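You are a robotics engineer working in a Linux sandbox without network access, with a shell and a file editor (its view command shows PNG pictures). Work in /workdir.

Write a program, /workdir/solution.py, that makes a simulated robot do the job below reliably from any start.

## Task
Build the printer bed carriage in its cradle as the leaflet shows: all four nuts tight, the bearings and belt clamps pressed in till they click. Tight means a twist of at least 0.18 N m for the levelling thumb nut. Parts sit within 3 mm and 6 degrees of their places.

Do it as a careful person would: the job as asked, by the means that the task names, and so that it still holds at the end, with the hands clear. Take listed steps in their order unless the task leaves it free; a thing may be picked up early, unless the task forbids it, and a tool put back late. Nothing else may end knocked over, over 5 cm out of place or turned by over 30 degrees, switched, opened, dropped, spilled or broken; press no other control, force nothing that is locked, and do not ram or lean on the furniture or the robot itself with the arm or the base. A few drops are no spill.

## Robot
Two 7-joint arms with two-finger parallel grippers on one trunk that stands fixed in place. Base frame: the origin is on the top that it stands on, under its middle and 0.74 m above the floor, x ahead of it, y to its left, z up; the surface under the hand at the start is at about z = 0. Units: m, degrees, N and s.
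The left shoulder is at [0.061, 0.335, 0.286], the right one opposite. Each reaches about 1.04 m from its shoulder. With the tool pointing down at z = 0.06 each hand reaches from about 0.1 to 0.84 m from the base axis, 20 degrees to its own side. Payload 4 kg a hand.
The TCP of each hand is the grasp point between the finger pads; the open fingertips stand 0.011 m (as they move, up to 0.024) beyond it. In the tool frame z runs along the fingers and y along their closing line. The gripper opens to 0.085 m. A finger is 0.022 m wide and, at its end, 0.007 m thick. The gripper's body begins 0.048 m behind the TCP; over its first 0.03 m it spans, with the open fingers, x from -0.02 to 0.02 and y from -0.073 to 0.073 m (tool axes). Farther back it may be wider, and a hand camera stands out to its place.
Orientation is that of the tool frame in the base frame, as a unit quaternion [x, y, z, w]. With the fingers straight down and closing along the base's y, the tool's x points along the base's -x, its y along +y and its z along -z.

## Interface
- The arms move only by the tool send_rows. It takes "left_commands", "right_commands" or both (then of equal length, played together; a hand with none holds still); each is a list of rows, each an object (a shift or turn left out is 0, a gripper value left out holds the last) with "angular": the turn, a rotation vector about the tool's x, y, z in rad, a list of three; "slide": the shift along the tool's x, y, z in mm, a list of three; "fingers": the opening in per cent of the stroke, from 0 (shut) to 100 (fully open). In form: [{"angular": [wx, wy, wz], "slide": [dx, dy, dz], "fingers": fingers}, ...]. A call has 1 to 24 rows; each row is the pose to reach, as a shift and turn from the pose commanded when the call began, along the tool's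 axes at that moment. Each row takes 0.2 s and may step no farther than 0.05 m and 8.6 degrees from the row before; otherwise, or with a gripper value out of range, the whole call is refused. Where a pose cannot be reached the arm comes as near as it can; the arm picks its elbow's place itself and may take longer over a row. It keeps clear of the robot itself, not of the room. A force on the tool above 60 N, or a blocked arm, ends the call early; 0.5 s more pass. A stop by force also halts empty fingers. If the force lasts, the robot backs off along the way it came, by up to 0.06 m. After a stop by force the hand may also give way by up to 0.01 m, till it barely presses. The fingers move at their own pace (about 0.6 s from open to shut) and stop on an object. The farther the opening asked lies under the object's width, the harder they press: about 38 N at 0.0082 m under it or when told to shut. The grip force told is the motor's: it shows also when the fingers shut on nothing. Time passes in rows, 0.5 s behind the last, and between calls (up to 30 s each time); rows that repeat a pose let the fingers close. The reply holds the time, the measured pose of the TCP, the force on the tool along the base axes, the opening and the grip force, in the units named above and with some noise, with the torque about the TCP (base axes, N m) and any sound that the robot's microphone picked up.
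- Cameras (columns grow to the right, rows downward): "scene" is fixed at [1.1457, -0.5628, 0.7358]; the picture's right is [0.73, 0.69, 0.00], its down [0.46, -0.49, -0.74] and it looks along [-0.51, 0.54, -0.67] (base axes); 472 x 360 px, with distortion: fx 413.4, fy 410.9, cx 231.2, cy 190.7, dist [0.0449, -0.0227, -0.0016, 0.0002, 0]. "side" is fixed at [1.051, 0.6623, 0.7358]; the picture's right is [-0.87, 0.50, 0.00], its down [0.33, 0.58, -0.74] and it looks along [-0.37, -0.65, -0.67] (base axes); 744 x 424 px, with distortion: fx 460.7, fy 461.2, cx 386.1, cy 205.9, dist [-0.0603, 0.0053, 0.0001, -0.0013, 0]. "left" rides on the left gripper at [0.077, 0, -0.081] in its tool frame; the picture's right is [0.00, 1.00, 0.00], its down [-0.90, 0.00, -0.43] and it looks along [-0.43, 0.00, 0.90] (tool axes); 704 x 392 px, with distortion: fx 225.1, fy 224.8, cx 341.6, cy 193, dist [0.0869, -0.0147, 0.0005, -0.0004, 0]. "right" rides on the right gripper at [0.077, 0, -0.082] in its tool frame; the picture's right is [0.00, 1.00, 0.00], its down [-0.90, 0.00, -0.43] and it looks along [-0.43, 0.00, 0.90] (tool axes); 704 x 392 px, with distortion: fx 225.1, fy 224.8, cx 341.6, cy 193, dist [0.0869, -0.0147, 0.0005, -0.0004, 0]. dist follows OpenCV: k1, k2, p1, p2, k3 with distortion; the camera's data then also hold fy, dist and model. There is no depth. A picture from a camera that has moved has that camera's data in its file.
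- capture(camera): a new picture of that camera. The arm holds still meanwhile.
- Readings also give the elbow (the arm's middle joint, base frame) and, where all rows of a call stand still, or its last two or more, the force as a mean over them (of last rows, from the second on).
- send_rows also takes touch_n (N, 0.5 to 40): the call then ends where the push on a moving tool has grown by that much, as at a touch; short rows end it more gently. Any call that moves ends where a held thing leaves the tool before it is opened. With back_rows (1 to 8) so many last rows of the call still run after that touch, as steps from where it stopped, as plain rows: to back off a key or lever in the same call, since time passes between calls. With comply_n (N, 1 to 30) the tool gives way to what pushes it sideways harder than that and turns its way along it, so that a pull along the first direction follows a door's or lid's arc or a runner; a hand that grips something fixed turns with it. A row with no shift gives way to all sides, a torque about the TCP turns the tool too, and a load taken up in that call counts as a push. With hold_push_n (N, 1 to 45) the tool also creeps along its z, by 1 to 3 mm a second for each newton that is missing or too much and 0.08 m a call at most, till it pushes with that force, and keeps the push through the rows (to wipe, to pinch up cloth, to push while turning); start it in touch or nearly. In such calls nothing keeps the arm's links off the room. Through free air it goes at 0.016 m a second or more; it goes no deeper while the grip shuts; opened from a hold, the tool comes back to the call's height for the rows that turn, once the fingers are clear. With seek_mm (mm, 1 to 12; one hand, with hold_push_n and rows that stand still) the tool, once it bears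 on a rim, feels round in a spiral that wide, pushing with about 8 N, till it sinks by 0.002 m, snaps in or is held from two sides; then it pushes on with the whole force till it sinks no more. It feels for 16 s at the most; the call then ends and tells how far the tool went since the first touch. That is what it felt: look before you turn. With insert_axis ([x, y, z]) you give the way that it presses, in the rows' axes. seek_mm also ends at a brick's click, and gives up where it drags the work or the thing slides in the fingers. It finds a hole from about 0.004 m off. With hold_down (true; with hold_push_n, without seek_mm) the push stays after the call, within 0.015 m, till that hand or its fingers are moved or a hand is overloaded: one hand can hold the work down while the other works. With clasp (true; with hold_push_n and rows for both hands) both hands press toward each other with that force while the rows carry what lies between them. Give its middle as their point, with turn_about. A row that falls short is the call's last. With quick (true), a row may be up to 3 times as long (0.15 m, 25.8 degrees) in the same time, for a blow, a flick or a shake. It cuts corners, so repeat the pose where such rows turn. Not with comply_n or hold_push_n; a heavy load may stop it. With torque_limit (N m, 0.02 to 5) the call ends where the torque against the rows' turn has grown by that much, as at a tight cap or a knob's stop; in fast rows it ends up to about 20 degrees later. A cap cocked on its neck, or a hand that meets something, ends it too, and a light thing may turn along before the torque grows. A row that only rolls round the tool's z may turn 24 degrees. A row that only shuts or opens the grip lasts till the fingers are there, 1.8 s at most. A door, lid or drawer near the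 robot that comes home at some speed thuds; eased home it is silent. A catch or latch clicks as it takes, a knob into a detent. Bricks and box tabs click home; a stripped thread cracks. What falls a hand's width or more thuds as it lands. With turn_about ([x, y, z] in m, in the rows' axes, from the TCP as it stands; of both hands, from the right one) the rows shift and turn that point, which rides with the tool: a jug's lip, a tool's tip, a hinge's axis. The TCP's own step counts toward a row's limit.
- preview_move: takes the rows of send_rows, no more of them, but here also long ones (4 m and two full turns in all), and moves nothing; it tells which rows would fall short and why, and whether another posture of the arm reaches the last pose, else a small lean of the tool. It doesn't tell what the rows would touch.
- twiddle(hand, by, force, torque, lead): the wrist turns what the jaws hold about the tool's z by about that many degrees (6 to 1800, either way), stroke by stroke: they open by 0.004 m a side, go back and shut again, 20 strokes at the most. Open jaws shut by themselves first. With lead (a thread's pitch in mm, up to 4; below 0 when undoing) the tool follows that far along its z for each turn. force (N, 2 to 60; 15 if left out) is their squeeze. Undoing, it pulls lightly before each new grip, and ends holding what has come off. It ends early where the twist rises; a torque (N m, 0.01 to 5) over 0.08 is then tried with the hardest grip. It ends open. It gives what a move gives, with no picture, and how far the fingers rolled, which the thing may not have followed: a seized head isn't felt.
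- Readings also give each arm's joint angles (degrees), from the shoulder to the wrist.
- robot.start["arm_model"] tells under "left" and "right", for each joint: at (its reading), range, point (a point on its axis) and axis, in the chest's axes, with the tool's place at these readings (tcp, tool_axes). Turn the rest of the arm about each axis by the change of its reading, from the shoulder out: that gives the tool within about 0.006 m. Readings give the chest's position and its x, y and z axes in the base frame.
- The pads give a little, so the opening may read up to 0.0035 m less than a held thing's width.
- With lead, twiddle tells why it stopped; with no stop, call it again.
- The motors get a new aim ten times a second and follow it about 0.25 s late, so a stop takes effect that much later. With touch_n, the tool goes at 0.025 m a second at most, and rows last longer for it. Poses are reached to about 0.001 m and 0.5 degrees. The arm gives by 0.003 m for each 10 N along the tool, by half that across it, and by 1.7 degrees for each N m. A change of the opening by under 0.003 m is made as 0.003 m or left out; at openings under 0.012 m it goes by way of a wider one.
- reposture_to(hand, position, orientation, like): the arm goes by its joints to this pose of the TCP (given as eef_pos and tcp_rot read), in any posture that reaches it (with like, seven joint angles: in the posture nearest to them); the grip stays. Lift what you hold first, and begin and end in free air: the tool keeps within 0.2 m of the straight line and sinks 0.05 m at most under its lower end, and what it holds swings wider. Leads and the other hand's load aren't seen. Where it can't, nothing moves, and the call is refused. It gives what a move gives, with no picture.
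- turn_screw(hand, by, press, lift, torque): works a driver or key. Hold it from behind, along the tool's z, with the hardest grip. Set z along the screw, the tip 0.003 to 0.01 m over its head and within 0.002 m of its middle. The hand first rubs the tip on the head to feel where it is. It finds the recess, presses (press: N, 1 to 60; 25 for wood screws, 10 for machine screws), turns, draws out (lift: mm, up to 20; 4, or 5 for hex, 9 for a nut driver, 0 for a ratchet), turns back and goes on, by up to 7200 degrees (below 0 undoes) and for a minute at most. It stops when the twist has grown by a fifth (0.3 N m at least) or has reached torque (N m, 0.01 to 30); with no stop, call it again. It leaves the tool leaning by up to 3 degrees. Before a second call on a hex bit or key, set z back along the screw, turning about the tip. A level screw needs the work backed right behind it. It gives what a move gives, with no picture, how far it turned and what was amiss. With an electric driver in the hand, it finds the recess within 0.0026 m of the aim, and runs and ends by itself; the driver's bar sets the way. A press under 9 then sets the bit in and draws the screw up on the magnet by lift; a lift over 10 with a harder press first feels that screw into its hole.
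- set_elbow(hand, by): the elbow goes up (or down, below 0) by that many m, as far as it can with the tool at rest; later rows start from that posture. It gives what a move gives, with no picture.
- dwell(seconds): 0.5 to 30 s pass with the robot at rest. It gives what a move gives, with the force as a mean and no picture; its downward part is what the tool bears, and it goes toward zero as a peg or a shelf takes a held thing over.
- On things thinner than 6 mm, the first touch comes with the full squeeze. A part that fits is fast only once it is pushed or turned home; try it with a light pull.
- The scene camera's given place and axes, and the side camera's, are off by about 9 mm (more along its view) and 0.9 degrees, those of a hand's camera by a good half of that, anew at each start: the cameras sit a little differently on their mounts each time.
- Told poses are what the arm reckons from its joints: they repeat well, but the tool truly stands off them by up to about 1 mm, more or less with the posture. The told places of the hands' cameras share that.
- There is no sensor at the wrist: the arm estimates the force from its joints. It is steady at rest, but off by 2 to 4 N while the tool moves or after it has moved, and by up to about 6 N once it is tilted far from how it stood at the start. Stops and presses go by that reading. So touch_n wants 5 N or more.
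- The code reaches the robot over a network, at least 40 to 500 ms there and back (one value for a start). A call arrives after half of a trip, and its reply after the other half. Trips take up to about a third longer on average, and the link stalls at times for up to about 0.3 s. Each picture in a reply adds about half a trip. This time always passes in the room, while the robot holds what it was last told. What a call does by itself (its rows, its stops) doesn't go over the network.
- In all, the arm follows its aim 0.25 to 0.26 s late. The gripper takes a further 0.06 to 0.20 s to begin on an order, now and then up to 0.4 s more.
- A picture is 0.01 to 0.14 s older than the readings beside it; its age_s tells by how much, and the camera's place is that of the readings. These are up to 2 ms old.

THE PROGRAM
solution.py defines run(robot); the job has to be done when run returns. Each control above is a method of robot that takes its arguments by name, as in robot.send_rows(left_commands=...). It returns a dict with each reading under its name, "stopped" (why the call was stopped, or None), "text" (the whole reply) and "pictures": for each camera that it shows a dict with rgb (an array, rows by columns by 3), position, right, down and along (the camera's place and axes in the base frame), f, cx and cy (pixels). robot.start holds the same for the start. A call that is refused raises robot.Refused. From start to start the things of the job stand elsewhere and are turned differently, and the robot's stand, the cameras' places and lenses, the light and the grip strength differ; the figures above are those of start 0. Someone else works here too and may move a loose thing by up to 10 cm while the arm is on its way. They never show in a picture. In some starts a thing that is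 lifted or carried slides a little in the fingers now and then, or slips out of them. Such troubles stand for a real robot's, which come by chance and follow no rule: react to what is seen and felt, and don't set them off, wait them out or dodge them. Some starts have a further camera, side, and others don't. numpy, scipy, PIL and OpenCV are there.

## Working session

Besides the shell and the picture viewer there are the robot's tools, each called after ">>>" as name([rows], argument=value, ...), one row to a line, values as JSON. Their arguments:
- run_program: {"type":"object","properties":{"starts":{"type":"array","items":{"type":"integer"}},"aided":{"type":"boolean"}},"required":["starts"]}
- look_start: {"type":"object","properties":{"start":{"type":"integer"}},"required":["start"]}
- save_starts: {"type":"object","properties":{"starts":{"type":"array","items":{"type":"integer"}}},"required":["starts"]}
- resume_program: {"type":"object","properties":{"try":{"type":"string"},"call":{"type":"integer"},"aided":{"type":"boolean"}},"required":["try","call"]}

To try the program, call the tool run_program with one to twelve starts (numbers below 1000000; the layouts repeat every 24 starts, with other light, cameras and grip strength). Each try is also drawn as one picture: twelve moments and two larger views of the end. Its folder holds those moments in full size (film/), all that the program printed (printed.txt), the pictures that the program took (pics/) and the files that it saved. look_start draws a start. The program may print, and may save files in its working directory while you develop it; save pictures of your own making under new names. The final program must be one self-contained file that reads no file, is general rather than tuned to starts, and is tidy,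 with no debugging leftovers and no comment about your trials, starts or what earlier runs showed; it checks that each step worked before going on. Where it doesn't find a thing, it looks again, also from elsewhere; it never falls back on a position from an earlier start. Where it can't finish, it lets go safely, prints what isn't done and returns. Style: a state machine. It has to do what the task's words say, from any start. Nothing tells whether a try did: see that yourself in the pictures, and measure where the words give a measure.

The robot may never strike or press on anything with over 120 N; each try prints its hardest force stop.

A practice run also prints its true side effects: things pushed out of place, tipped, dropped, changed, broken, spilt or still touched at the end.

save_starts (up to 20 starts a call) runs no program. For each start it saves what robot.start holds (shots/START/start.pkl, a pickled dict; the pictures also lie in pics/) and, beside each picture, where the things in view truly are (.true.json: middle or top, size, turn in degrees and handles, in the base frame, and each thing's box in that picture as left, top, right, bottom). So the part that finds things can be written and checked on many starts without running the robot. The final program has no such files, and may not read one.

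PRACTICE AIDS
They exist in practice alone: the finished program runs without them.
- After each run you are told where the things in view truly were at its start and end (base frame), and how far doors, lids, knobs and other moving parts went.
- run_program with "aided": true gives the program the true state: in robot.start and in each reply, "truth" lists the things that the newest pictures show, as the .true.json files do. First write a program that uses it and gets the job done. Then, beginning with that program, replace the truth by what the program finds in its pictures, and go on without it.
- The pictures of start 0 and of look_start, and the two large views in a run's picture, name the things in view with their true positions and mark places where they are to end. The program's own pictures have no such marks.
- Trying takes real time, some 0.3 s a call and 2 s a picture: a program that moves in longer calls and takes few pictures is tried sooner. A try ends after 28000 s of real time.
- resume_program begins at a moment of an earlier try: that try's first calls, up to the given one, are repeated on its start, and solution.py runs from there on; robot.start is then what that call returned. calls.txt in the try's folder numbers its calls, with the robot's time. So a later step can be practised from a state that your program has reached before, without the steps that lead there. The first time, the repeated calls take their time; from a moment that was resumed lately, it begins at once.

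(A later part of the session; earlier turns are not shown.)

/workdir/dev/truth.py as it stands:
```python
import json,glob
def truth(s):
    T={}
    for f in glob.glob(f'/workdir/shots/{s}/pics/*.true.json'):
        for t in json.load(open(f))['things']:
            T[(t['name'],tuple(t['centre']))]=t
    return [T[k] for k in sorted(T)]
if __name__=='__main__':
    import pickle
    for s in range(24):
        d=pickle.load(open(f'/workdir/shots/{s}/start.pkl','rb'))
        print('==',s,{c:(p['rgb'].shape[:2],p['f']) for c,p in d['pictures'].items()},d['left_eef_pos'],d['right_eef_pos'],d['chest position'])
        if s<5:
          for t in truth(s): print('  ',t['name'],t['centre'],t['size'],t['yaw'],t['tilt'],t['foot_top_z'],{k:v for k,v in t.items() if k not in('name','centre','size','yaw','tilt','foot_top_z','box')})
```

View /workdir/v/layouts.png

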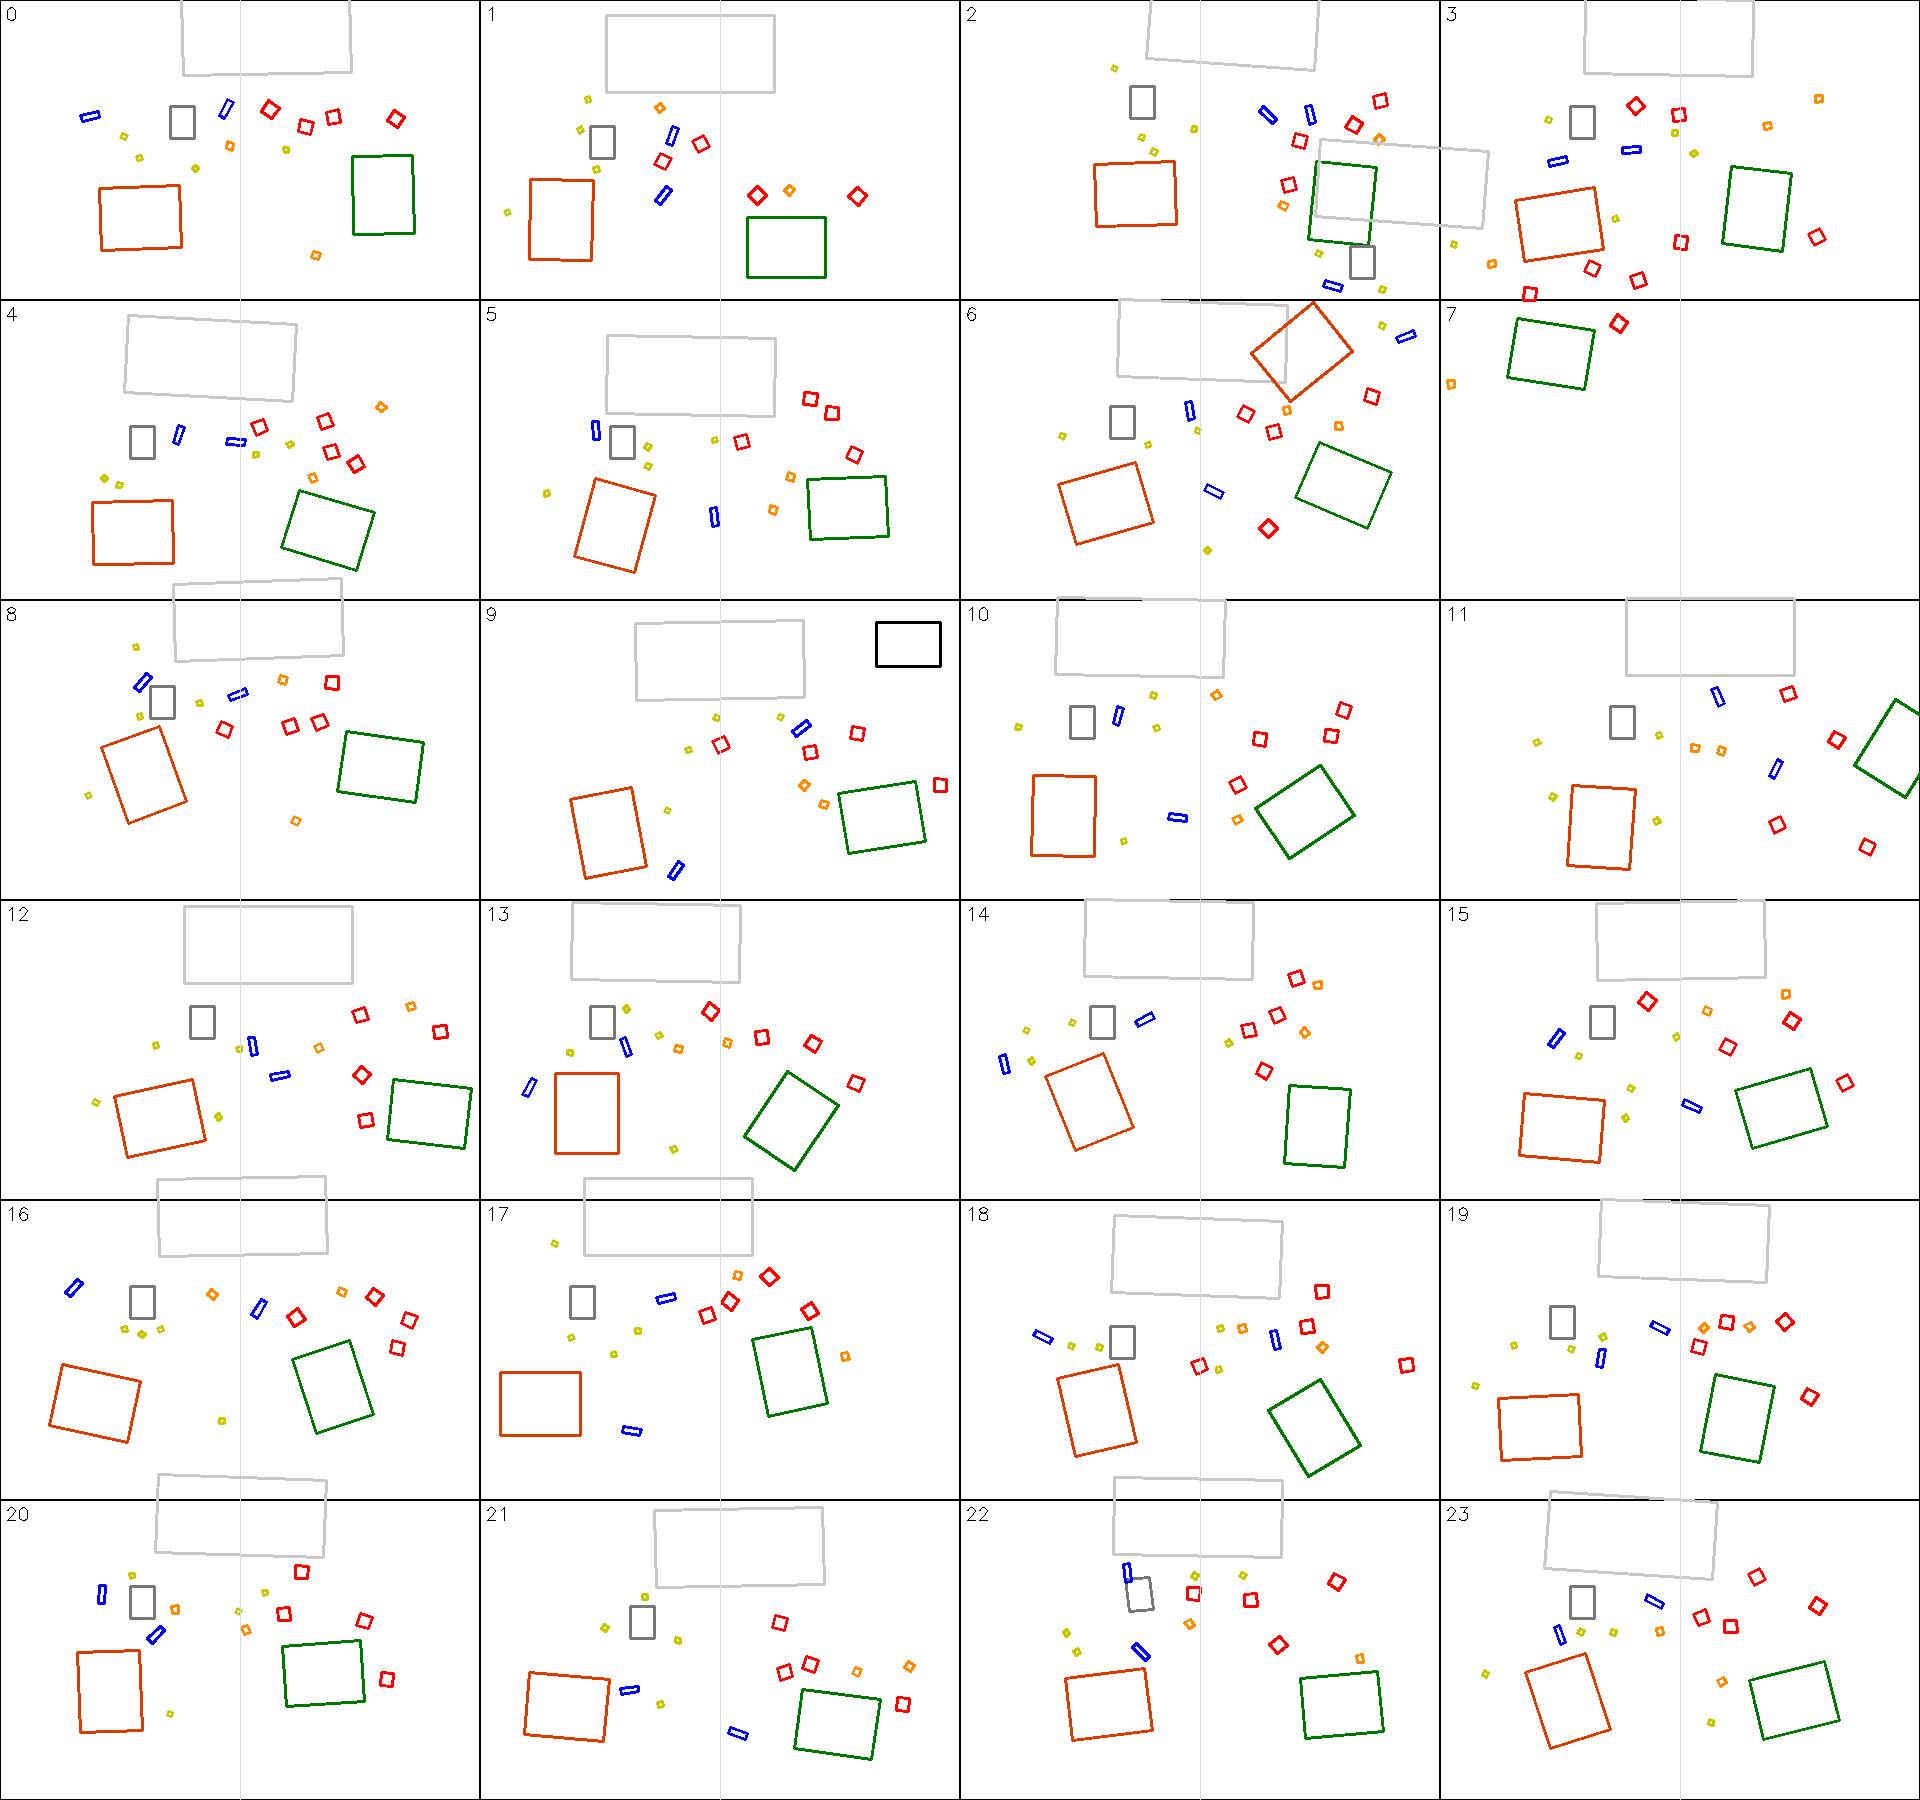

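```bash
cd /workdir; python3 -c "
from PIL import Image
im=Image.new('RGB',(1450,820))
for i,c in enumerate(['scene','side','left','right']):
    im.paste(Image.open(f'runs/003_start7/pics/000_{c}.png'),((i%2)*704,(i//2)*424))
im.save('v/a.png')
"; cd dev; python3 -c "
from truth import truth
for s in (7,9,22):
  print(s)
  for t in truth(s): print('  ',t['name'],t['centre'],t['size'],t['yaw'],t['tilt'])
"; cat ../runs/003_start7/pics/000_s*.json
```

```text
7
   bearing rest [0.105, -0.795, 0.006] [0.06, 0.08, 0.012] 90.0 0
   belt clamp [0.11, -0.47, 0.008] [0.018, 0.016, 0.02] -84.0 90
   belt clamp [0.411, -0.572, 0.008] [0.018, 0.016, 0.02] 1.0 90
   carriage plate [0.335, -0.322, 0.009] [0.195, 0.151, 0.018] -99.0 0
   heated bed [0.331, -0.945, 0.017] [0.2, 0.156, 0.034] 129.0 0
   leaflet [-0.09, -0.696, 0.133] [0.42, 0.193, 0.265] 86.0 0
   levelling spring [0.061, -0.565, 0.01] [0.012, 0.012, 0.02] 77.0 0
   levelling spring [0.084, -0.903, 0.01] [0.012, 0.012, 0.02] -117.0 0
   levelling spring [0.173, -0.743, 0.01] [0.012, 0.012, 0.02] 169.0 0
   levelling spring [0.265, -0.744, 0.01] [0.012, 0.012, 0.02] -19.0 0
   levelling thumb nut [0.121, -0.219, 0.007] [0.031, 0.031, 0.013] -25.0 0
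   levelling thumb nut [0.151, -0.104, 0.007] [0.031, 0.031, 0.013] -162.0 0
   levelling thumb nut [0.186, -0.375, 0.007] [0.031, 0.031, 0.013] -93.0 0
   levelling thumb nut [0.259, -0.153, 0.007] [0.031, 0.031, 0.013] 145.0 0
   linear bearing [0.165, -0.868, 0.008] [0.045, 0.015, 0.015] -108.0 0
   linear bearing [0.292, -0.685, 0.017] [0.045, 0.015, 0.015] 111.0 3
9
   belt clamp [0.663, 0.211, 0.008] [0.018, 0.016, 0.02] -45.0 90
   belt clamp [0.712, 0.26, 0.008] [0.018, 0.016, 0.02] -108.0 90
   carriage plate [0.744, 0.405, 0.009] [0.195, 0.151, 0.018] -81.0 0
   heated bed [0.783, -0.279, 0.017] [0.2, 0.156, 0.034] 11.0 0
   leaflet [0.351, 0.0, 0.133] [0.42, 0.193, 0.265] 91.0 0
   levelling spring [0.493, 0.151, 0.01] [0.012, 0.012, 0.02] -23.0 0
   levelling spring [0.494, -0.008, 0.01] [0.012, 0.012, 0.02] 163.0 0
   levelling spring [0.575, -0.079, 0.01] [0.012, 0.012, 0.02] 13.0 0
   levelling spring [0.726, -0.131, 0.01] [0.012, 0.012, 0.02] -30.0 0
   levelling thumb nut [0.534, 0.344, 0.007] [0.031, 0.031, 0.013] 169.0 0
   levelling thumb nut [0.562, 0.003, 0.007] [0.031, 0.031, 0.013] -155.0 0
   levelling thumb nut [0.582, 0.226, 0.007] [0.031, 0.031, 0.013] -171.0 0
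   levelling thumb nut [0.663, 0.551, 0.007] [0.031, 0.031, 0.013] -91.0 0
   linear bearing [0.522, 0.204, 0.008] [0.045, 0.015, 0.015] 128.0 0
   linear bearing [0.877, -0.111, 0.008] [0.045, 0.015, 0.015] -34.0 0
   small stock carton [0.31, 0.47, 0.045] [0.16, 0.11, 0.09] 90.0 0
22
   bearing rest [0.436, -0.151, 0.006] [0.06, 0.08, 0.012] 96.0 0
   belt clamp [0.51, -0.026, 0.008] [0.018, 0.016, 0.02] 35.0 90
   belt clamp [0.597, 0.4, 0.008] [0.018, 0.016, 0.02] 5.0 90
   carriage plate [0.712, 0.354, 0.009] [0.195, 0.151, 0.018] -85.0 0
   heated bed [0.711, -0.228, 0.017] [0.2, 0.156, 0.034] 97.0 0
   leaflet [0.244, -0.005, 0.133] [0.42, 0.193, 0.265] 89.0 0
   levelling spring [0.389, 0.108, 0.01] [0.012, 0.012, 0.02] 58.0 0
   levelling spring [0.39, -0.013, 0.01] [0.012, 0.012, 0.02] -36.0 0
   levelling spring [0.532, -0.334, 0.01] [0.012, 0.012, 0.02] -51.0 0
   levelling spring [0.58, -0.307, 0.01] [0.012, 0.012, 0.02] -62.0 0
   levelling thumb nut [0.404, 0.342, 0.007] [0.031, 0.031, 0.013] 58.0 0
   levelling thumb nut [0.434, -0.016, 0.007] [0.031, 0.031, 0.013] 87.0 0
   levelling thumb nut [0.451, 0.127, 0.007] [0.031, 0.031, 0.013] -177.0 0
   levelling thumb nut [0.563, 0.196, 0.007] [0.031, 0.031, 0.013] 40.0 0
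   linear bearing [0.382, -0.181, 0.012] [0.045, 0.015, 0.015] 7.0 12
   linear bearing [0.58, -0.148, 0.008] [0.045, 0.015, 0.015] -135.0 0
{"position": [0.3782, -1.5183, 0.5301], "right": [0.9963, 0.0861, 0.0], "down": [0.0412, -0.4767, -0.8781], "along": [-0.0756, 0.8748, -0.4785], "f": 409.8, "cx": 231.2, "cy": 190.7, "fy": 407.3, "dist": [0.0449, -0.0227, -0.0016, 0.0002, 0], "model": "radial", "age_s": 0.045}{"position": [0.7752, -1.3701, 1.1742], "right": [0.8227, 0.5685, 0.0], "down": [0.4393, -0.6357, -0.6348], "along": [-0.3609, 0.5222, -0.7727], "f": 481.4, "cx": 386.1, "cy": 205.9, "fy": 482.0, "dist": [-0.0603, 0.0053, 0.0001, -0.0013, 0], "model": "radial", "age_s": 0.082}
```

View /workdir/v/a.png

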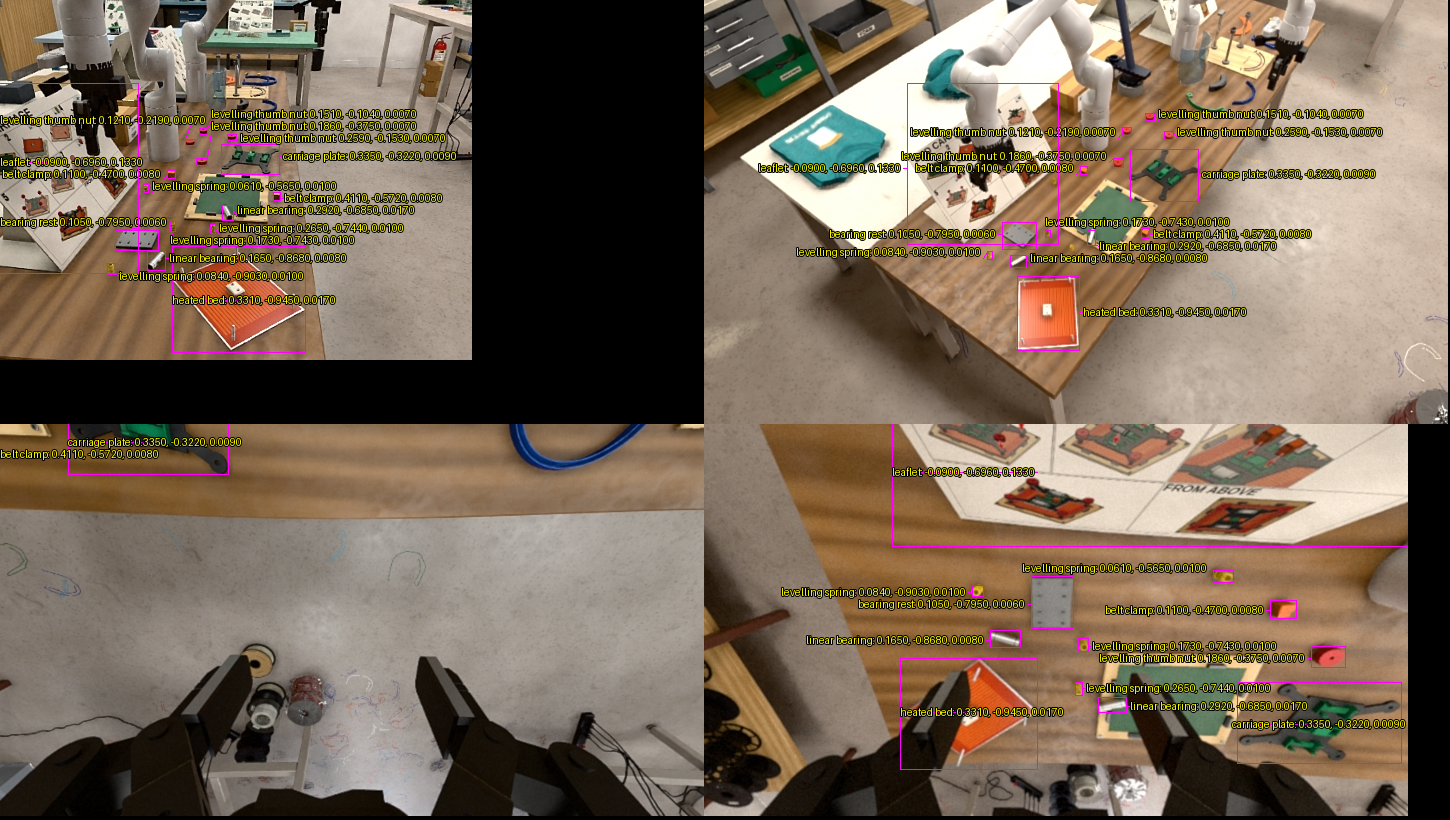

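```bash
cd /workdir; cat > dev/lib0.py <<'E'
import numpy as np, cv2, pickle, json
from scipy.spatial.transform import Rotation as Rot

def down(yaw, tilt=0.0):
    """tool pointing down; yaw 0: tool x = -base x. tilt>0 leans the fingers toward -tool x"""
    R = Rot.from_euler('z', yaw, degrees=True).as_matrix() @ np.diag([-1., 1., -1.])
    return R @ Rot.from_euler('y', -tilt, degrees=True).as_matrix()

class Bot:
    def __init__(s, robot):
        s.r = robot; s.last = robot.start; s.n = 0
    def pos(s, h): return np.array(s.last[h + '_eef_pos'], float)
    def rot(s, h): return Rot.from_quat(s.last[h + '_tcp_rot']).as_matrix()
    def call(s, name, **k):
        s.last = getattr(s.r, name)(**k); return s.last
    def rows(s, h, p, R=None, step=0.04, ang=8.0, fingers=None):
        p0, R0 = s.pos(h), s.rot(h)
        if R is None: R = R0
        d = R0.T @ (np.array(p) - p0); w = Rot.from_matrix(R0.T @ R).as_rotvec()
        n = max(1, int(np.ceil(max(np.linalg.norm(d) / step, np.degrees(np.linalg.norm(w)) / ang))))
        out = []
        for i in range(1, n + 1):
            r = {'slide': list(d * 1000 * i / n), 'angular': list(w * i / n)}
            if fingers is not None: r['fingers'] = fingers
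            out.append(r)
        return out
    def move(s, h, p, R=None, step=0.04, fingers=None, **k):
        if R is None: R = s.rot(h)
        for _ in range(8):
            rows = s.rows(h, p, R, step, fingers=fingers)
            r = s.call('send_rows', **{h + '_commands': rows[:24]}, **k)
            if len(rows) <= 24 or r['stopped']: break
        return r
    def grip(s, h, w):
        return s.call('send_rows', **{h + '_commands': [{'fingers': float(np.clip(w / 0.085 * 100, 0, 100))}]})
    def snap(s, h, name):
        r = s.r.capture(camera=h)
        p = r['pictures'][h]
        pickle.dump({'pic': p, 'pos': s.pos(h) if h in('left','right') else None, 'rot': s.rot(h) if h in('left','right') else None, 'truth': r.get('truth')}, open(name + '.pkl', 'wb'))
        cv2.imwrite(name + '.png', p['rgb'][:, :, ::-1])
        return r
E
cat dev/lib0.py > solution.py; cat >> solution.py <<'E'
def run(robot):
    b = Bot(robot)
    print(robot.start.keys())
    h='left'
    r=b.move(h,[0.60,0.16,0.30],down(90)); print(r['text'], r.keys(), r['pictures'].keys())
    r=b.move(h,[0.55,0.16,0.30],down(179)); print(r['text'])
    for i,(y,x,z) in enumerate([(0.07,0.47,0.20),(0.17,0.42,0.2),(0.07,0.42,0.2),(-0.04,0.42,0.2),(-0.04,0.455,0.13),(0.07,0.455,0.13),(0.17,0.455,0.13)]):
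        r=b.move(h,[x,y,z],down(179,25)); print(r['stopped'], b.pos(h), r['left_joint angles'])
        r=b.snap(h,f'leaf{i}')
    print(r.keys(), r['text'])
    print(r['truth'])
E
```

```text
(no output)
```

>>> run_program(starts=[0], aided=true)

```text
start 0: the program ran to its end; ended at 18 s after 16 calls; force stops 0; side effects: none; picture: runs/004_start0/film.png
truly, at the start (base frame, m): heated bed middle [0.745, -0.249, 0.017], turned 92.0 degrees; levelling spring middle [0.621, -0.111, 0.01], turned -41.0 degrees; levelling spring middle [0.575, 0.116, 0.01], turned -86.0 degrees; levelling spring middle [0.595, -0.251, 0.01], turned 16.0 degrees; levelling spring middle [0.542, -0.29, 0.01], turned -25.0 degrees; carriage plate middle [0.687, 0.358, 0.009], turned 1.0 degrees; levelling thumb nut middle [0.493, 0.234, 0.007], turned 101.0 degrees; levelling thumb nut middle [0.474, 0.076, 0.007], turned 55.0 degrees; levelling thumb nut middle [0.498, 0.39, 0.007], turned -35.0 degrees; levelling thumb nut middle [0.517, 0.164, 0.007], turned 167.0 degrees; linear bearing middle [0.472, -0.034, 0.008], turned 153.0 degrees; belt clamp middle [0.839, 0.19, 0.008], turned 72.0 degrees; linear bearing middle [0.491, -0.374, 0.008], turned 101.0 degrees; belt clamp middle [0.565, -0.025, 0.008], turned -10.0 degrees; leaflet middle [0.288, 0.066, 0.133], turned 91.0 degrees; bearing rest middle [0.505, -0.145, 0.006], turned 90.0 degrees
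truly, at the end (base frame, m): heated bed middle [0.745, -0.249, 0.017], turned 92.0 degrees; levelling spring middle [0.621, -0.111, 0.01], turned -41.0 degrees; levelling spring middle [0.575, 0.116, 0.01], turned -86.0 degrees; levelling spring middle [0.595, -0.251, 0.01], turned 16.0 degrees; levelling spring middle [0.542, -0.29, 0.01], turned -25.0 degrees; carriage plate middle [0.687, 0.358, 0.009], turned 1.0 degrees; levelling thumb nut middle [0.493, 0.234, 0.007], turned 101.0 degrees; levelling thumb nut middle [0.474, 0.076, 0.007], turned 55.0 degrees; levelling thumb nut middle [0.498, 0.39, 0.007], turned -35.0 degrees; levelling thumb nut middle [0.517, 0.164, 0.007], turned 167.0 degrees; linear bearing middle [0.472, -0.034, 0.008], turned 153.0 degrees; belt clamp middle [0.839, 0.19, 0.008], turned 72.0 degrees; linear bearing middle [0.491, -0.374, 0.008], turned 101.0 degrees; belt clamp middle [0.565, -0.025, 0.008], turned -10.0 degrees; leaflet middle [0.288, 0.066, 0.133], turned 91.0 degrees; bearing rest middle [0.505, -0.145, 0.006], turned 90.0 degrees
2 0.1302] [29.8, 48.0, 7.2, 71.9, -15.3, 83.9, -18.1]
None [0.4568 0.1686 0.1295] [22.9, 44.3, 9.9, 80.4, -12.2, 80.8, -8.6]
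dict_keys(['stopped', 'text', 'taken', 'truth', 'pictures']) taken
[{'name': 'heated bed', 'centre': [0.745, -0.249, 0.017], 'size': [0.2, 0.156, 0.034], 'yaw': 92.0, 'tilt': 0, 'foot_top_z': [0.0, 0.034]}, {'name': 'levelling spring', 'centre': [0.621, -0.111, 0.01], 'size': [0.012, 0.012, 0.02], 'yaw': -41.0, 'tilt': 0, 'foot_top_z': [0.0, 0.02]}, {'name': 'levelling spring', 'centre': [0.575, 0.116, 0.01], 'size': [0.012, 0.012, 0.02], 'yaw': -86.0, 'tilt': 0, 'foot_top_z': [0.0, 0.02]}, {'name': 'levelling spring', 'centre': [0.595, -0.251, 0.01], 'size': [0.012, 0.012, 0.02], 'yaw': 16.0, 'tilt': 0, 'foot_top_z': [0.0, 0.02]}, {'name': 'levelling spring', 'centre': [0.542, -0.29, 0.01], 'size': [0.012, 0.012, 0.02], 'yaw': -25.0, 'tilt': 0, 'foot_top_z': [0.0, 0.02]}, {'name': 'carriage plate', 'centre': [0.687, 0.358, 0.009], 'size': [0.195, 0.151, 0.018], 'yaw': 1.0, 'tilt': 0, 'foot_top_z': [0.0, 0.018]}, {'name': 'levelling thumb nut', 'centre': [0.493, 0.234, 0.007], 'size': [0.031, 0.031, 0.013], 'yaw': 101.0, 'tilt': 0, 'foot_top_z': [0.0, 0.013]}, {'name': 'levelling thumb nut', 'centre': [0.474, 0.076, 0.007], 'size': [0.031, 0.031, 0.013], 'yaw': 55.0, 'tilt': 0, 'foot_top_z': [0.0, 0.013]}, {'name': 'levelling thumb nut', 'centre': [0.498, 0.39, 0.007], 'size': [0.031, 0.031, 0.013], 'yaw': -35.0, 'tilt': 0, 'foot_top_z': [0.0, 0.013]}, {'name': 'levelling thumb nut', 'centre': [0.517, 0.164, 0.007], 'size': [0.031, 0.031, 0.013], 'yaw': 167.0, 'tilt': 0, 'foot_top_z': [0.0, 0.013]}, {'name': 'linear bearing', 'centre': [0.472, -0.034, 0.008], 'size': [0.045, 0.015, 0.015], 'yaw': 153.0, 'tilt': 0, 'foot_top_z': [0.0, 0.015]}, {'name': 'belt clamp', 'centre': [0.839, 0.19, 0.008], 'size': [0.018, 0.016, 0.02], 'yaw': 72.0, 'tilt': 90, 'foot_top_z': [0.0,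 0.016]}, {'name': 'linear bearing', 'centre': [0.491, -0.374, 0.008], 'size': [0.045, 0.015, 0.015], 'yaw': 101.0, 'tilt': 0, 'foot_top_z': [0.0, 0.015]}, {'name': 'belt clamp', 'centre': [0.565, -0.025, 0.008], 'size': [0.018, 0.016, 0.02], 'yaw': -10.0, 'tilt': 90, 'foot_top_z': [0.0, 0.016]}, {'name': 'leaflet', 'centre': [0.288, 0.066, 0.133], 'size': [0.42, 0.193, 0.265], 'yaw': 91.0, 'tilt': 0, 'foot_top_z': [0.0, 0.265]}, {'name': 'bearing rest', 'centre': [0.505, -0.145, 0.006], 'size': [0.06, 0.08, 0.012], 'yaw': 90.0, 'tilt': 0, 'foot_top_z': [0.0, 0.012]}]
```

```bash
cd /workdir; ls runs/004_start0 runs/004_start0/pics; head -c 2500 runs/004_start0/printed.txt; cat runs/004_start0/calls.txt | cut -c1-200; cat > dev/mont.py <<'E'
import sys
from PIL import Image
def mont(files,out,cols=2,scale=1.0,crop=None):
    ims=[Image.open(f).convert('RGB') for f in files]
    if crop: ims=[i.crop(crop) for i in ims]
    ims=[i.resize((int(i.width*scale),int(i.height*scale)),Image.LANCZOS) for i in ims]
    W=max(i.width for i in ims);H=max(i.height for i in ims)
    im=Image.new('RGB',(W*cols,H*((len(ims)+cols-1)//cols)))
    for k,i in enumerate(ims): im.paste(i,((k%cols)*W,(k//cols)*H))
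    im.save(out)
if __name__=='__main__':
    crop=None if sys.argv[3]=='-' else tuple(map(int,sys.argv[3].split(',')))
    mont(sys.argv[4:],'/workdir/v/a.png',int(sys.argv[1]),float(sys.argv[2]),crop)
E
python3 dev/mont.py 2 1.4 - runs/004_start0/leaf[0-3].png
```

```text
runs/004_start0:
calls.txt
film
film.png
leaf0.pkl
leaf0.png
leaf1.pkl
leaf1.png
leaf2.pkl
leaf2.png
leaf3.pkl
leaf3.png
leaf4.pkl
leaf4.png
leaf5.pkl
leaf5.png
leaf6.pkl
leaf6.png
pics
printed.txt
solution.py

runs/004_start0/pics:
000_left.json
000_left.png
000_right.json
000_right.png
000_scene.json
000_scene.png
000_side.json
000_side.png
005_left.json
005_left.png
007_left.json
007_left.png
010_left.json
010_left.png
012_left.json
012_left.png
014_left.json
014_left.png
016_left.json
016_left.png
019_left.json
019_left.png
dict_keys(['stopped', 'text', 'clock', 'left_eef_pos', 'left_tcp_rot', 'left_force', 'left_torque', 'left_width', 'left_grasp_force', 'left_joint angles', 'left_elbow', 'right_eef_pos', 'right_tcp_rot', 'right_force', 'right_torque', 'right_width', 'right_grasp_force', 'right_joint angles', 'right_elbow', 'chest position', 'chest axes', 'truth', 'pictures', 'arm_model'])
clock: 3.0
left_eef_pos: [0.6003, 0.16, 0.2999]
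left_tcp_rot: [0.708, -0.707, 0.0, 0.003]
left_force: [-2.2, -0.8, 2.0]
left_torque: [0.09, -0.27, -0.05]
left_width: 0.0852
left_grasp_force: 0.0
left_joint angles: [14.2, 37.3, -6.5, 55.1, 3.7, 88.0, 70.3]
left_elbow: [0.3079, 0.2729, 0.6209]
right_eef_pos: [0.4673, -0.2771, 0.2738]
right_tcp_rot: [0.001, 1.0, 0.0, 0.0]
right_force: [-0.1, 0.0, 0.0]
right_torque: [0.0, -0.02, 0.02]
right_width: 0.0852
right_grasp_force: 0.1
right_joint angles: [-39.8, 39.7, -83.1, 92.4, 39.6, 83.8, 133.5]
right_elbow: [0.2562, -0.5069, 0.6141]
left joints allow a turn about the tool's z of: [120.0, -270.0]
chest position: [-0.0001, 0.0001, 0.2858]
chest axes: [[1.0, 0.0, 0.0], [0.0, 1.0, 0.0], [0.0, 0.0, 1.0]] dict_keys(['stopped', 'text', 'clock', 'left_eef_pos', 'left_tcp_rot', 'left_force', 'left_torque', 'left_width', 'left_grasp_force', 'left_joint angles', 'left_elbow', 'right_eef_pos', 'right_tcp_rot', 'right_force', 'right_torque', 'right_width', 'right_grasp_force', 'right_joint angles', 'right_elbow', "left joints allow a turn about the tool's z of", 'chest position', 'chest axes', 'truth', 'pictures']) dict_keys([])
clock: 5.9
left_eef_pos: [0.5497, 0.1601, 0.3007]
left_tcp_rot: [1.0, -0.006, 0.004, -0.002]
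left_force: [-1.1, 0.5, 1.5]
left_torque: [-0.1, -0.1, -0.05]
left_width: 0.0852
left_grasp_force: 0.2
left_joint angles: [25.9, 29.2, 11.9, 69.0, -5.5, 82.0, -14.1]
left_elbow: [0.248, 0.245, 0.6529]
right_eef_pos: [0.4673, -0.2771, 0.2738]
right_tcp_rot: [0.001, 1.0, 0.0, -0.001]
right_force: [0.0, 0.0, 0.0]
right_torque: [-0.02, -0.02, 0.0]
right_width: 0.0852
right_grasp_force: 0.0
right_joint angles: [-39.8, 39.7, -83.1, 92.4, 39.6, 83.8, 133.5]
right_elbow: [0.2562, -0.5069, 0.6141]
left joints allow a turn about the tool's z of: [230.0, -200.0]
chest position: [-0.0001, 0.0001, 0.2858]
chest axes: [[1.0, 0.0, 0.0], [0.0, 1.0, 0.0], [0.0, 0.0, 1.0]]
None [0.4685 0.0703 0.1996] [29.9, 46.0, 8.4, 62.4, -14.6, 95.8, -19.8]
None [0.4206 0.1694 0.1993] [23.5, 35.2, 9.1, 83.7, -11.4, 86.3, -10.5]
None [0.4194 0.0712 0.2004] [31.6, 39.6, 6.9, 71 3.0 s send_rows
2 5.9 s send_rows
3 7.3 s send_rows
4 7.3 s capture
5 9.3 s send_rows
6 9.3 s capture
7 11.3 s send_rows
8 11.3 s capture
9 12.5 s send_rows
10 12.6 s capture
11 14.3 s send_rows
12 14.4 s capture
13 15.6 s send_rows
14 15.6 s capture
15 17.6 s send_rows
16 17.6 s capture
```

View /workdir/v/a.png

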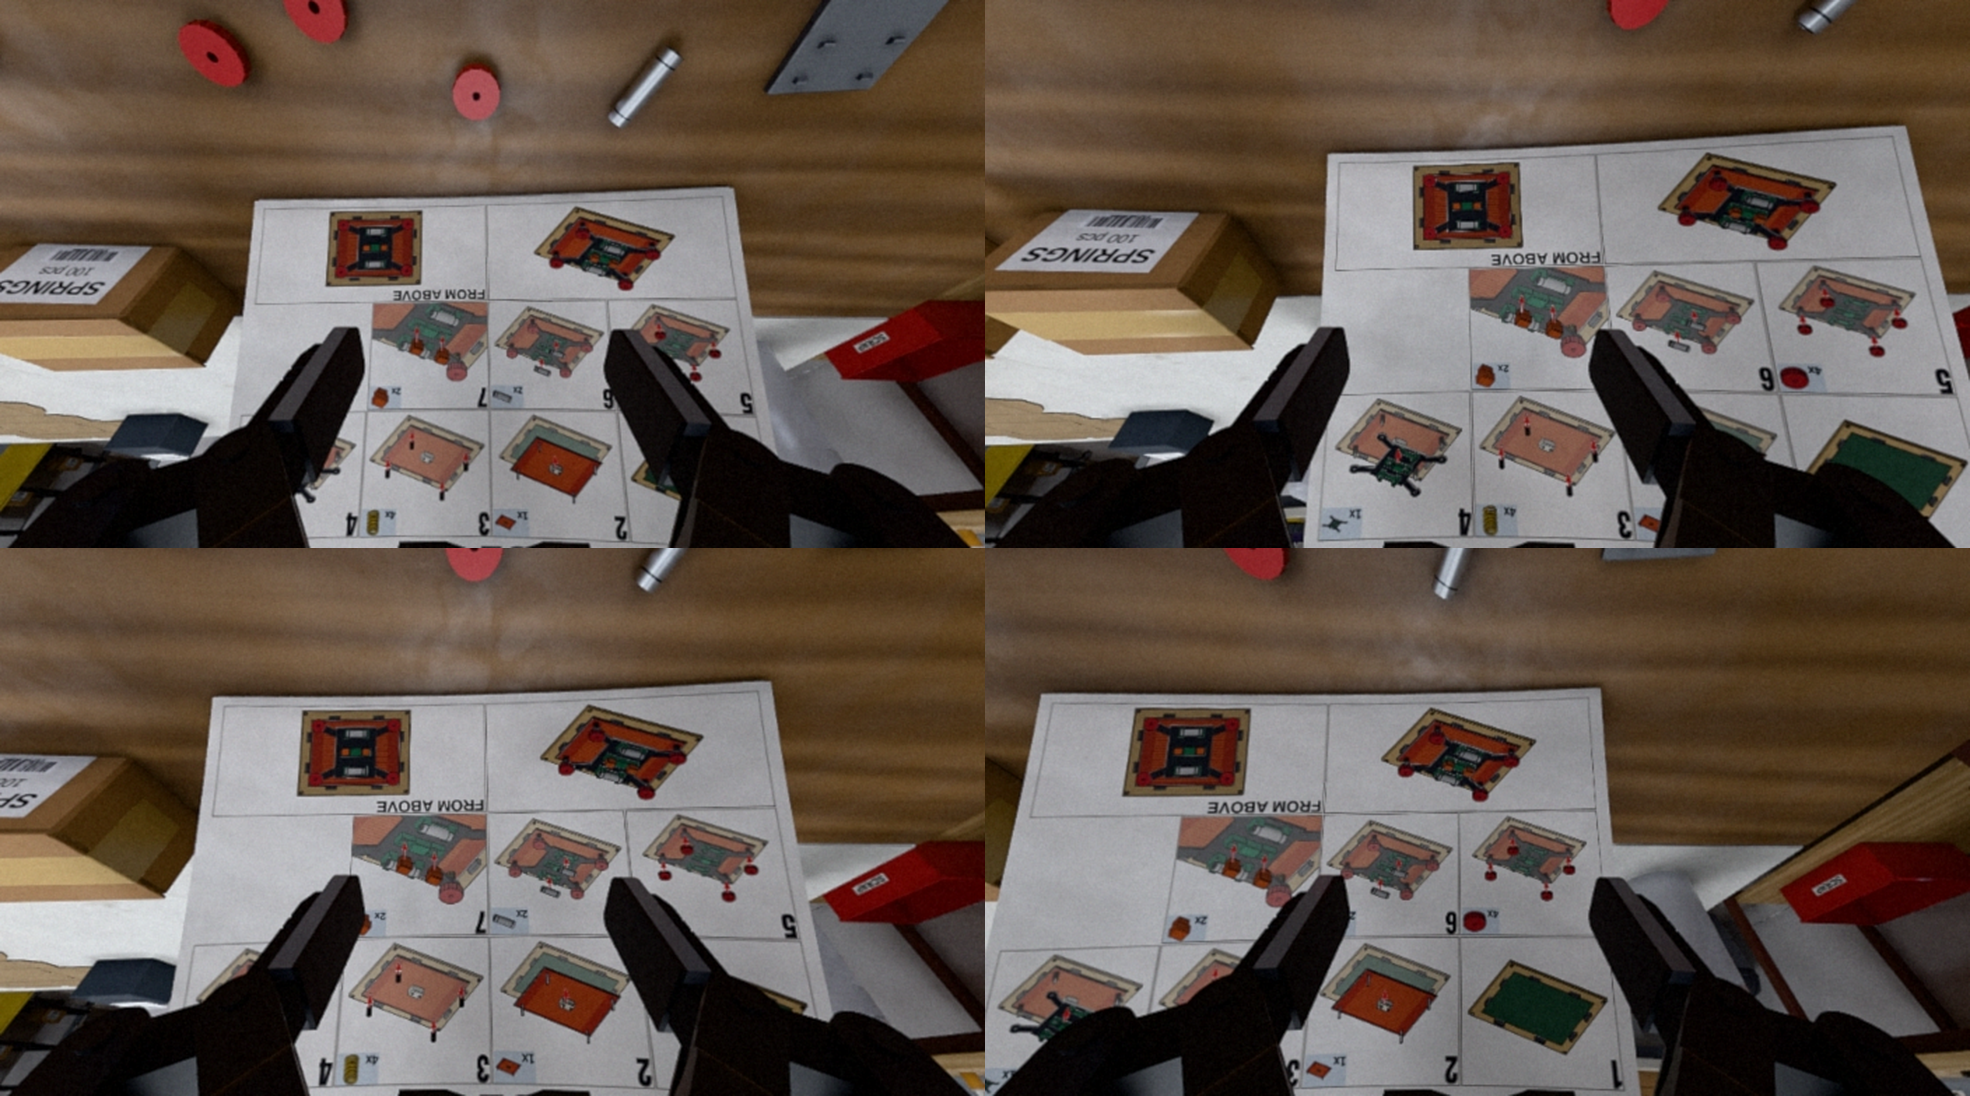

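```bash
cd /workdir; python3 -c "
from PIL import Image
a=Image.open('runs/004_start0/leaf5.png').rotate(180); b=Image.open('runs/004_start0/leaf6.png').rotate(180)
im=Image.new('RGB',(1500,1500))
im.paste(a.crop((150,60,550,300)).resize((1500,900),Image.BICUBIC),(0,0))
im.paste(b.crop((150,60,550,220)).resize((1500,600),Image.BICUBIC),(0,900))
im.save('v/a.png')"
```

```text
(no output)
```

View /workdir/v/a.png

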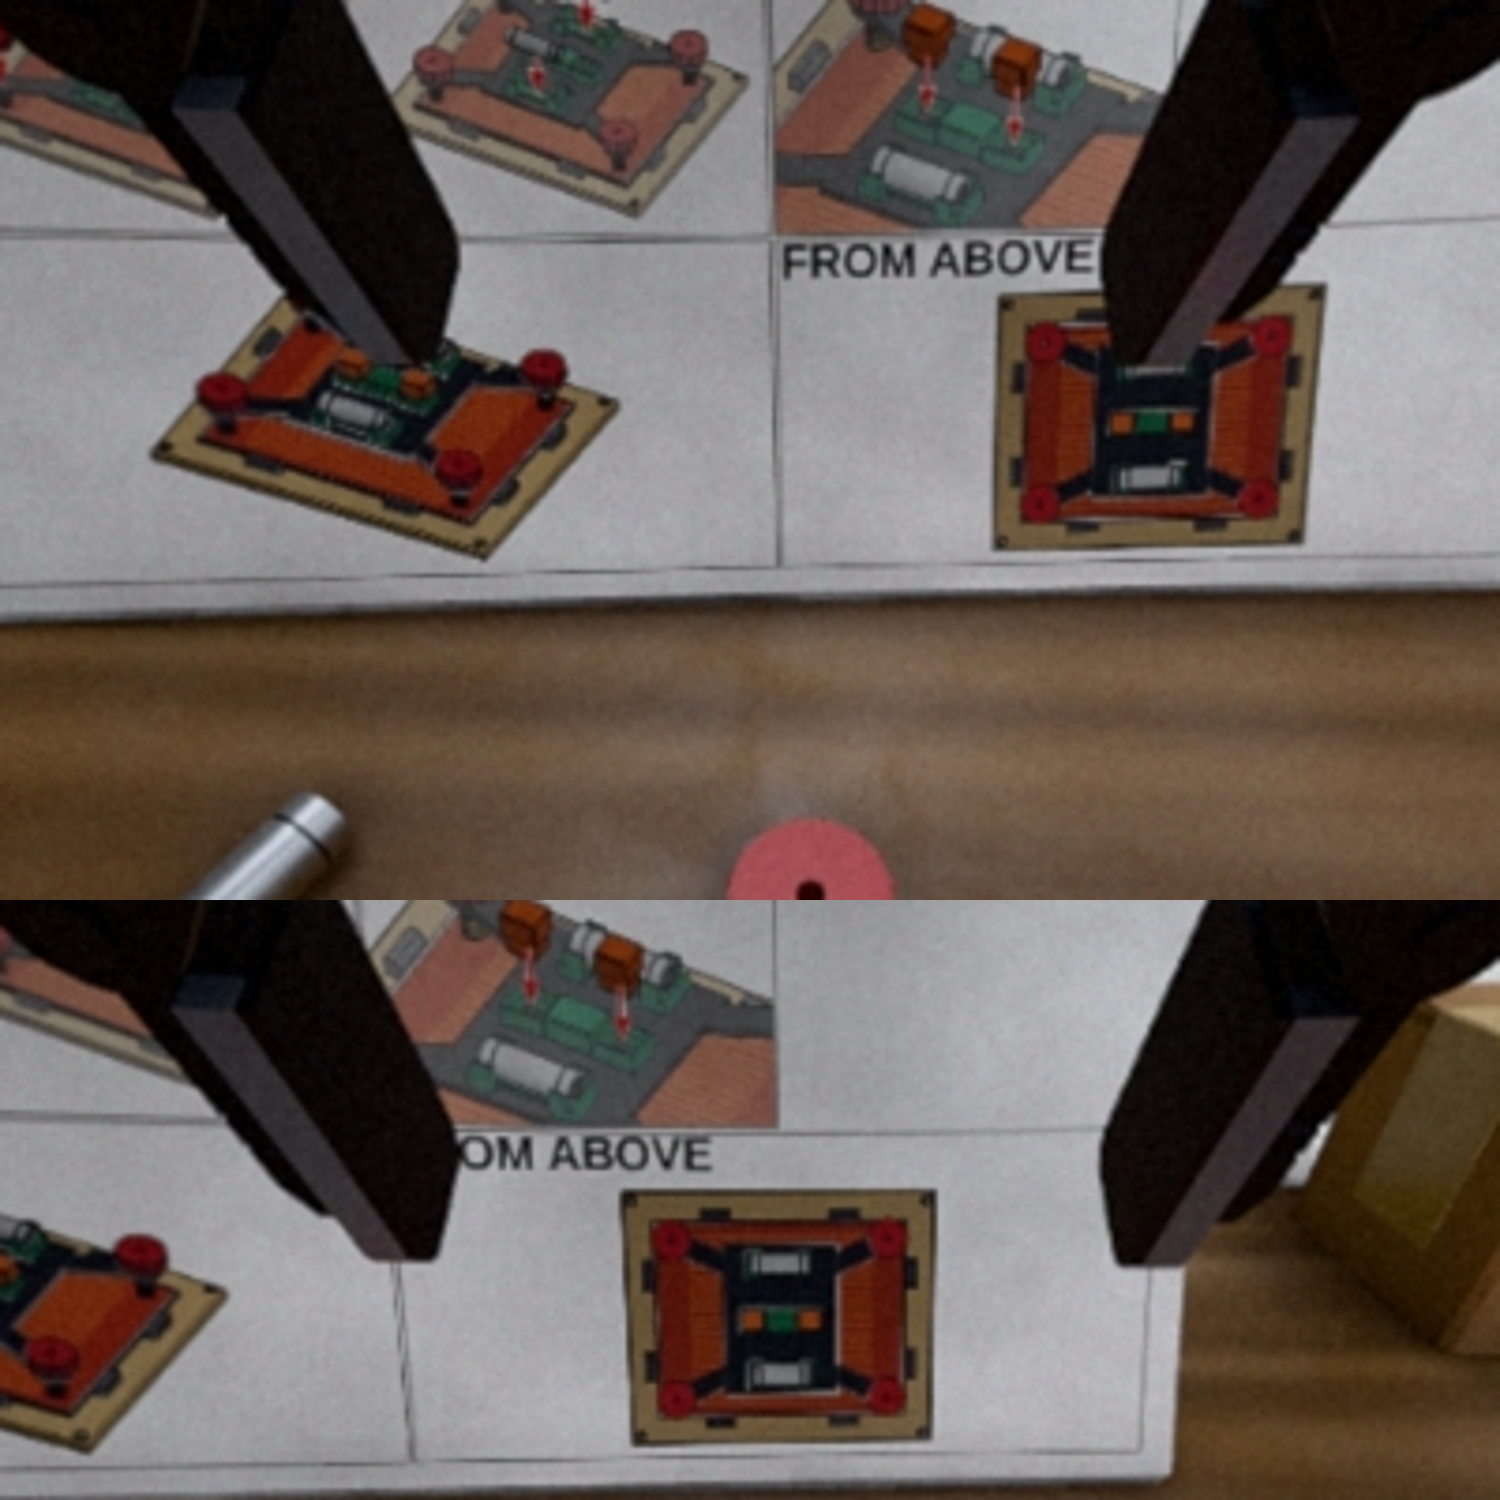

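```bash
cd /workdir; cat dev/lib0.py > solution.py; cat >> solution.py <<'E'
def view(b,h,name,target,yaw,tilt,dist):
    R=down(yaw,tilt)
    cam=np.array(target)-dist*(R@np.array([-0.43,0,0.903]))
    p=cam-R@np.array([0.077,0,-0.081])
    b.move(h,p,R); b.move(h,p,R)
    r=b.snap(h,name); print(name,np.round(b.pos(h)-p,4),b.last[h+'_joint angles'],b.last['stopped'])
def run(robot):
    b = Bot(robot)
    h='left'
    view(b,h,'plate0',[0.687,0.358,0.01],0,-25,0.20)
    view(b,h,'plate1',[0.687,0.358,0.01],0,-25,0.14)
    view(b,h,'plate2',[0.687,0.358,0.01],0,20,0.15)
    view(b,h,'plate3',[0.687,0.358,0.01],90,-25,0.16)
    view(b,h,'plate4',[0.687,0.358,0.01],90,20,0.15)
    view(b,h,'nut0',[0.498,0.39,0.007],0,0,0.15)
    view(b,h,'nut1',[0.498,0.39,0.007],0,40,0.15)
    b.move(h,[0.6,0.3,0.15],down(0))
    view(b,h,'cradle0',[0.70,0.04,0.01],0,-25,0.22)
    view(b,h,'cradle1',[0.70,0.04,0.01],0,15,0.2)
    view(b,h,'cradle2',[0.70,0.04,0.01],90,-25,0.22)
    view(b,h,'clamp0',[0.565,-0.025,0.008],-10,-25,0.135)
    view(b,h,'clamp1',[0.565,-0.025,0.008],-10,20,0.14)
    view(b,h,'clamp2',[0.565,-0.025,0.008],-100,25,0.14)
    view(b,h,'clamp3',[0.565,-0.025,0.008],-55,25,0.14)
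    b.move(h,[0.6,0.3,0.25],down(0))
    h='right'
    view(b,h,'bed0',[0.745,-0.249,0.01],0,-25,0.2)
    view(b,h,'bed1',[0.745,-0.249,0.01],0,20,0.18)
    view(b,h,'bed2',[0.745,-0.249,0.01],90,20,0.18)
    view(b,h,'clamp4',[0.565,-0.025,0.008],80,25,0.14)
    view(b,h,'spring0',[0.595,-0.251,0.01],0,25,0.14)
    view(b,h,'rest0',[0.505,-0.145,0.01],45,-25,0.15)
    view(b,h,'rest1',[0.505,-0.145,0.01],90,25,0.15)
E
```

```text
(no output)
```

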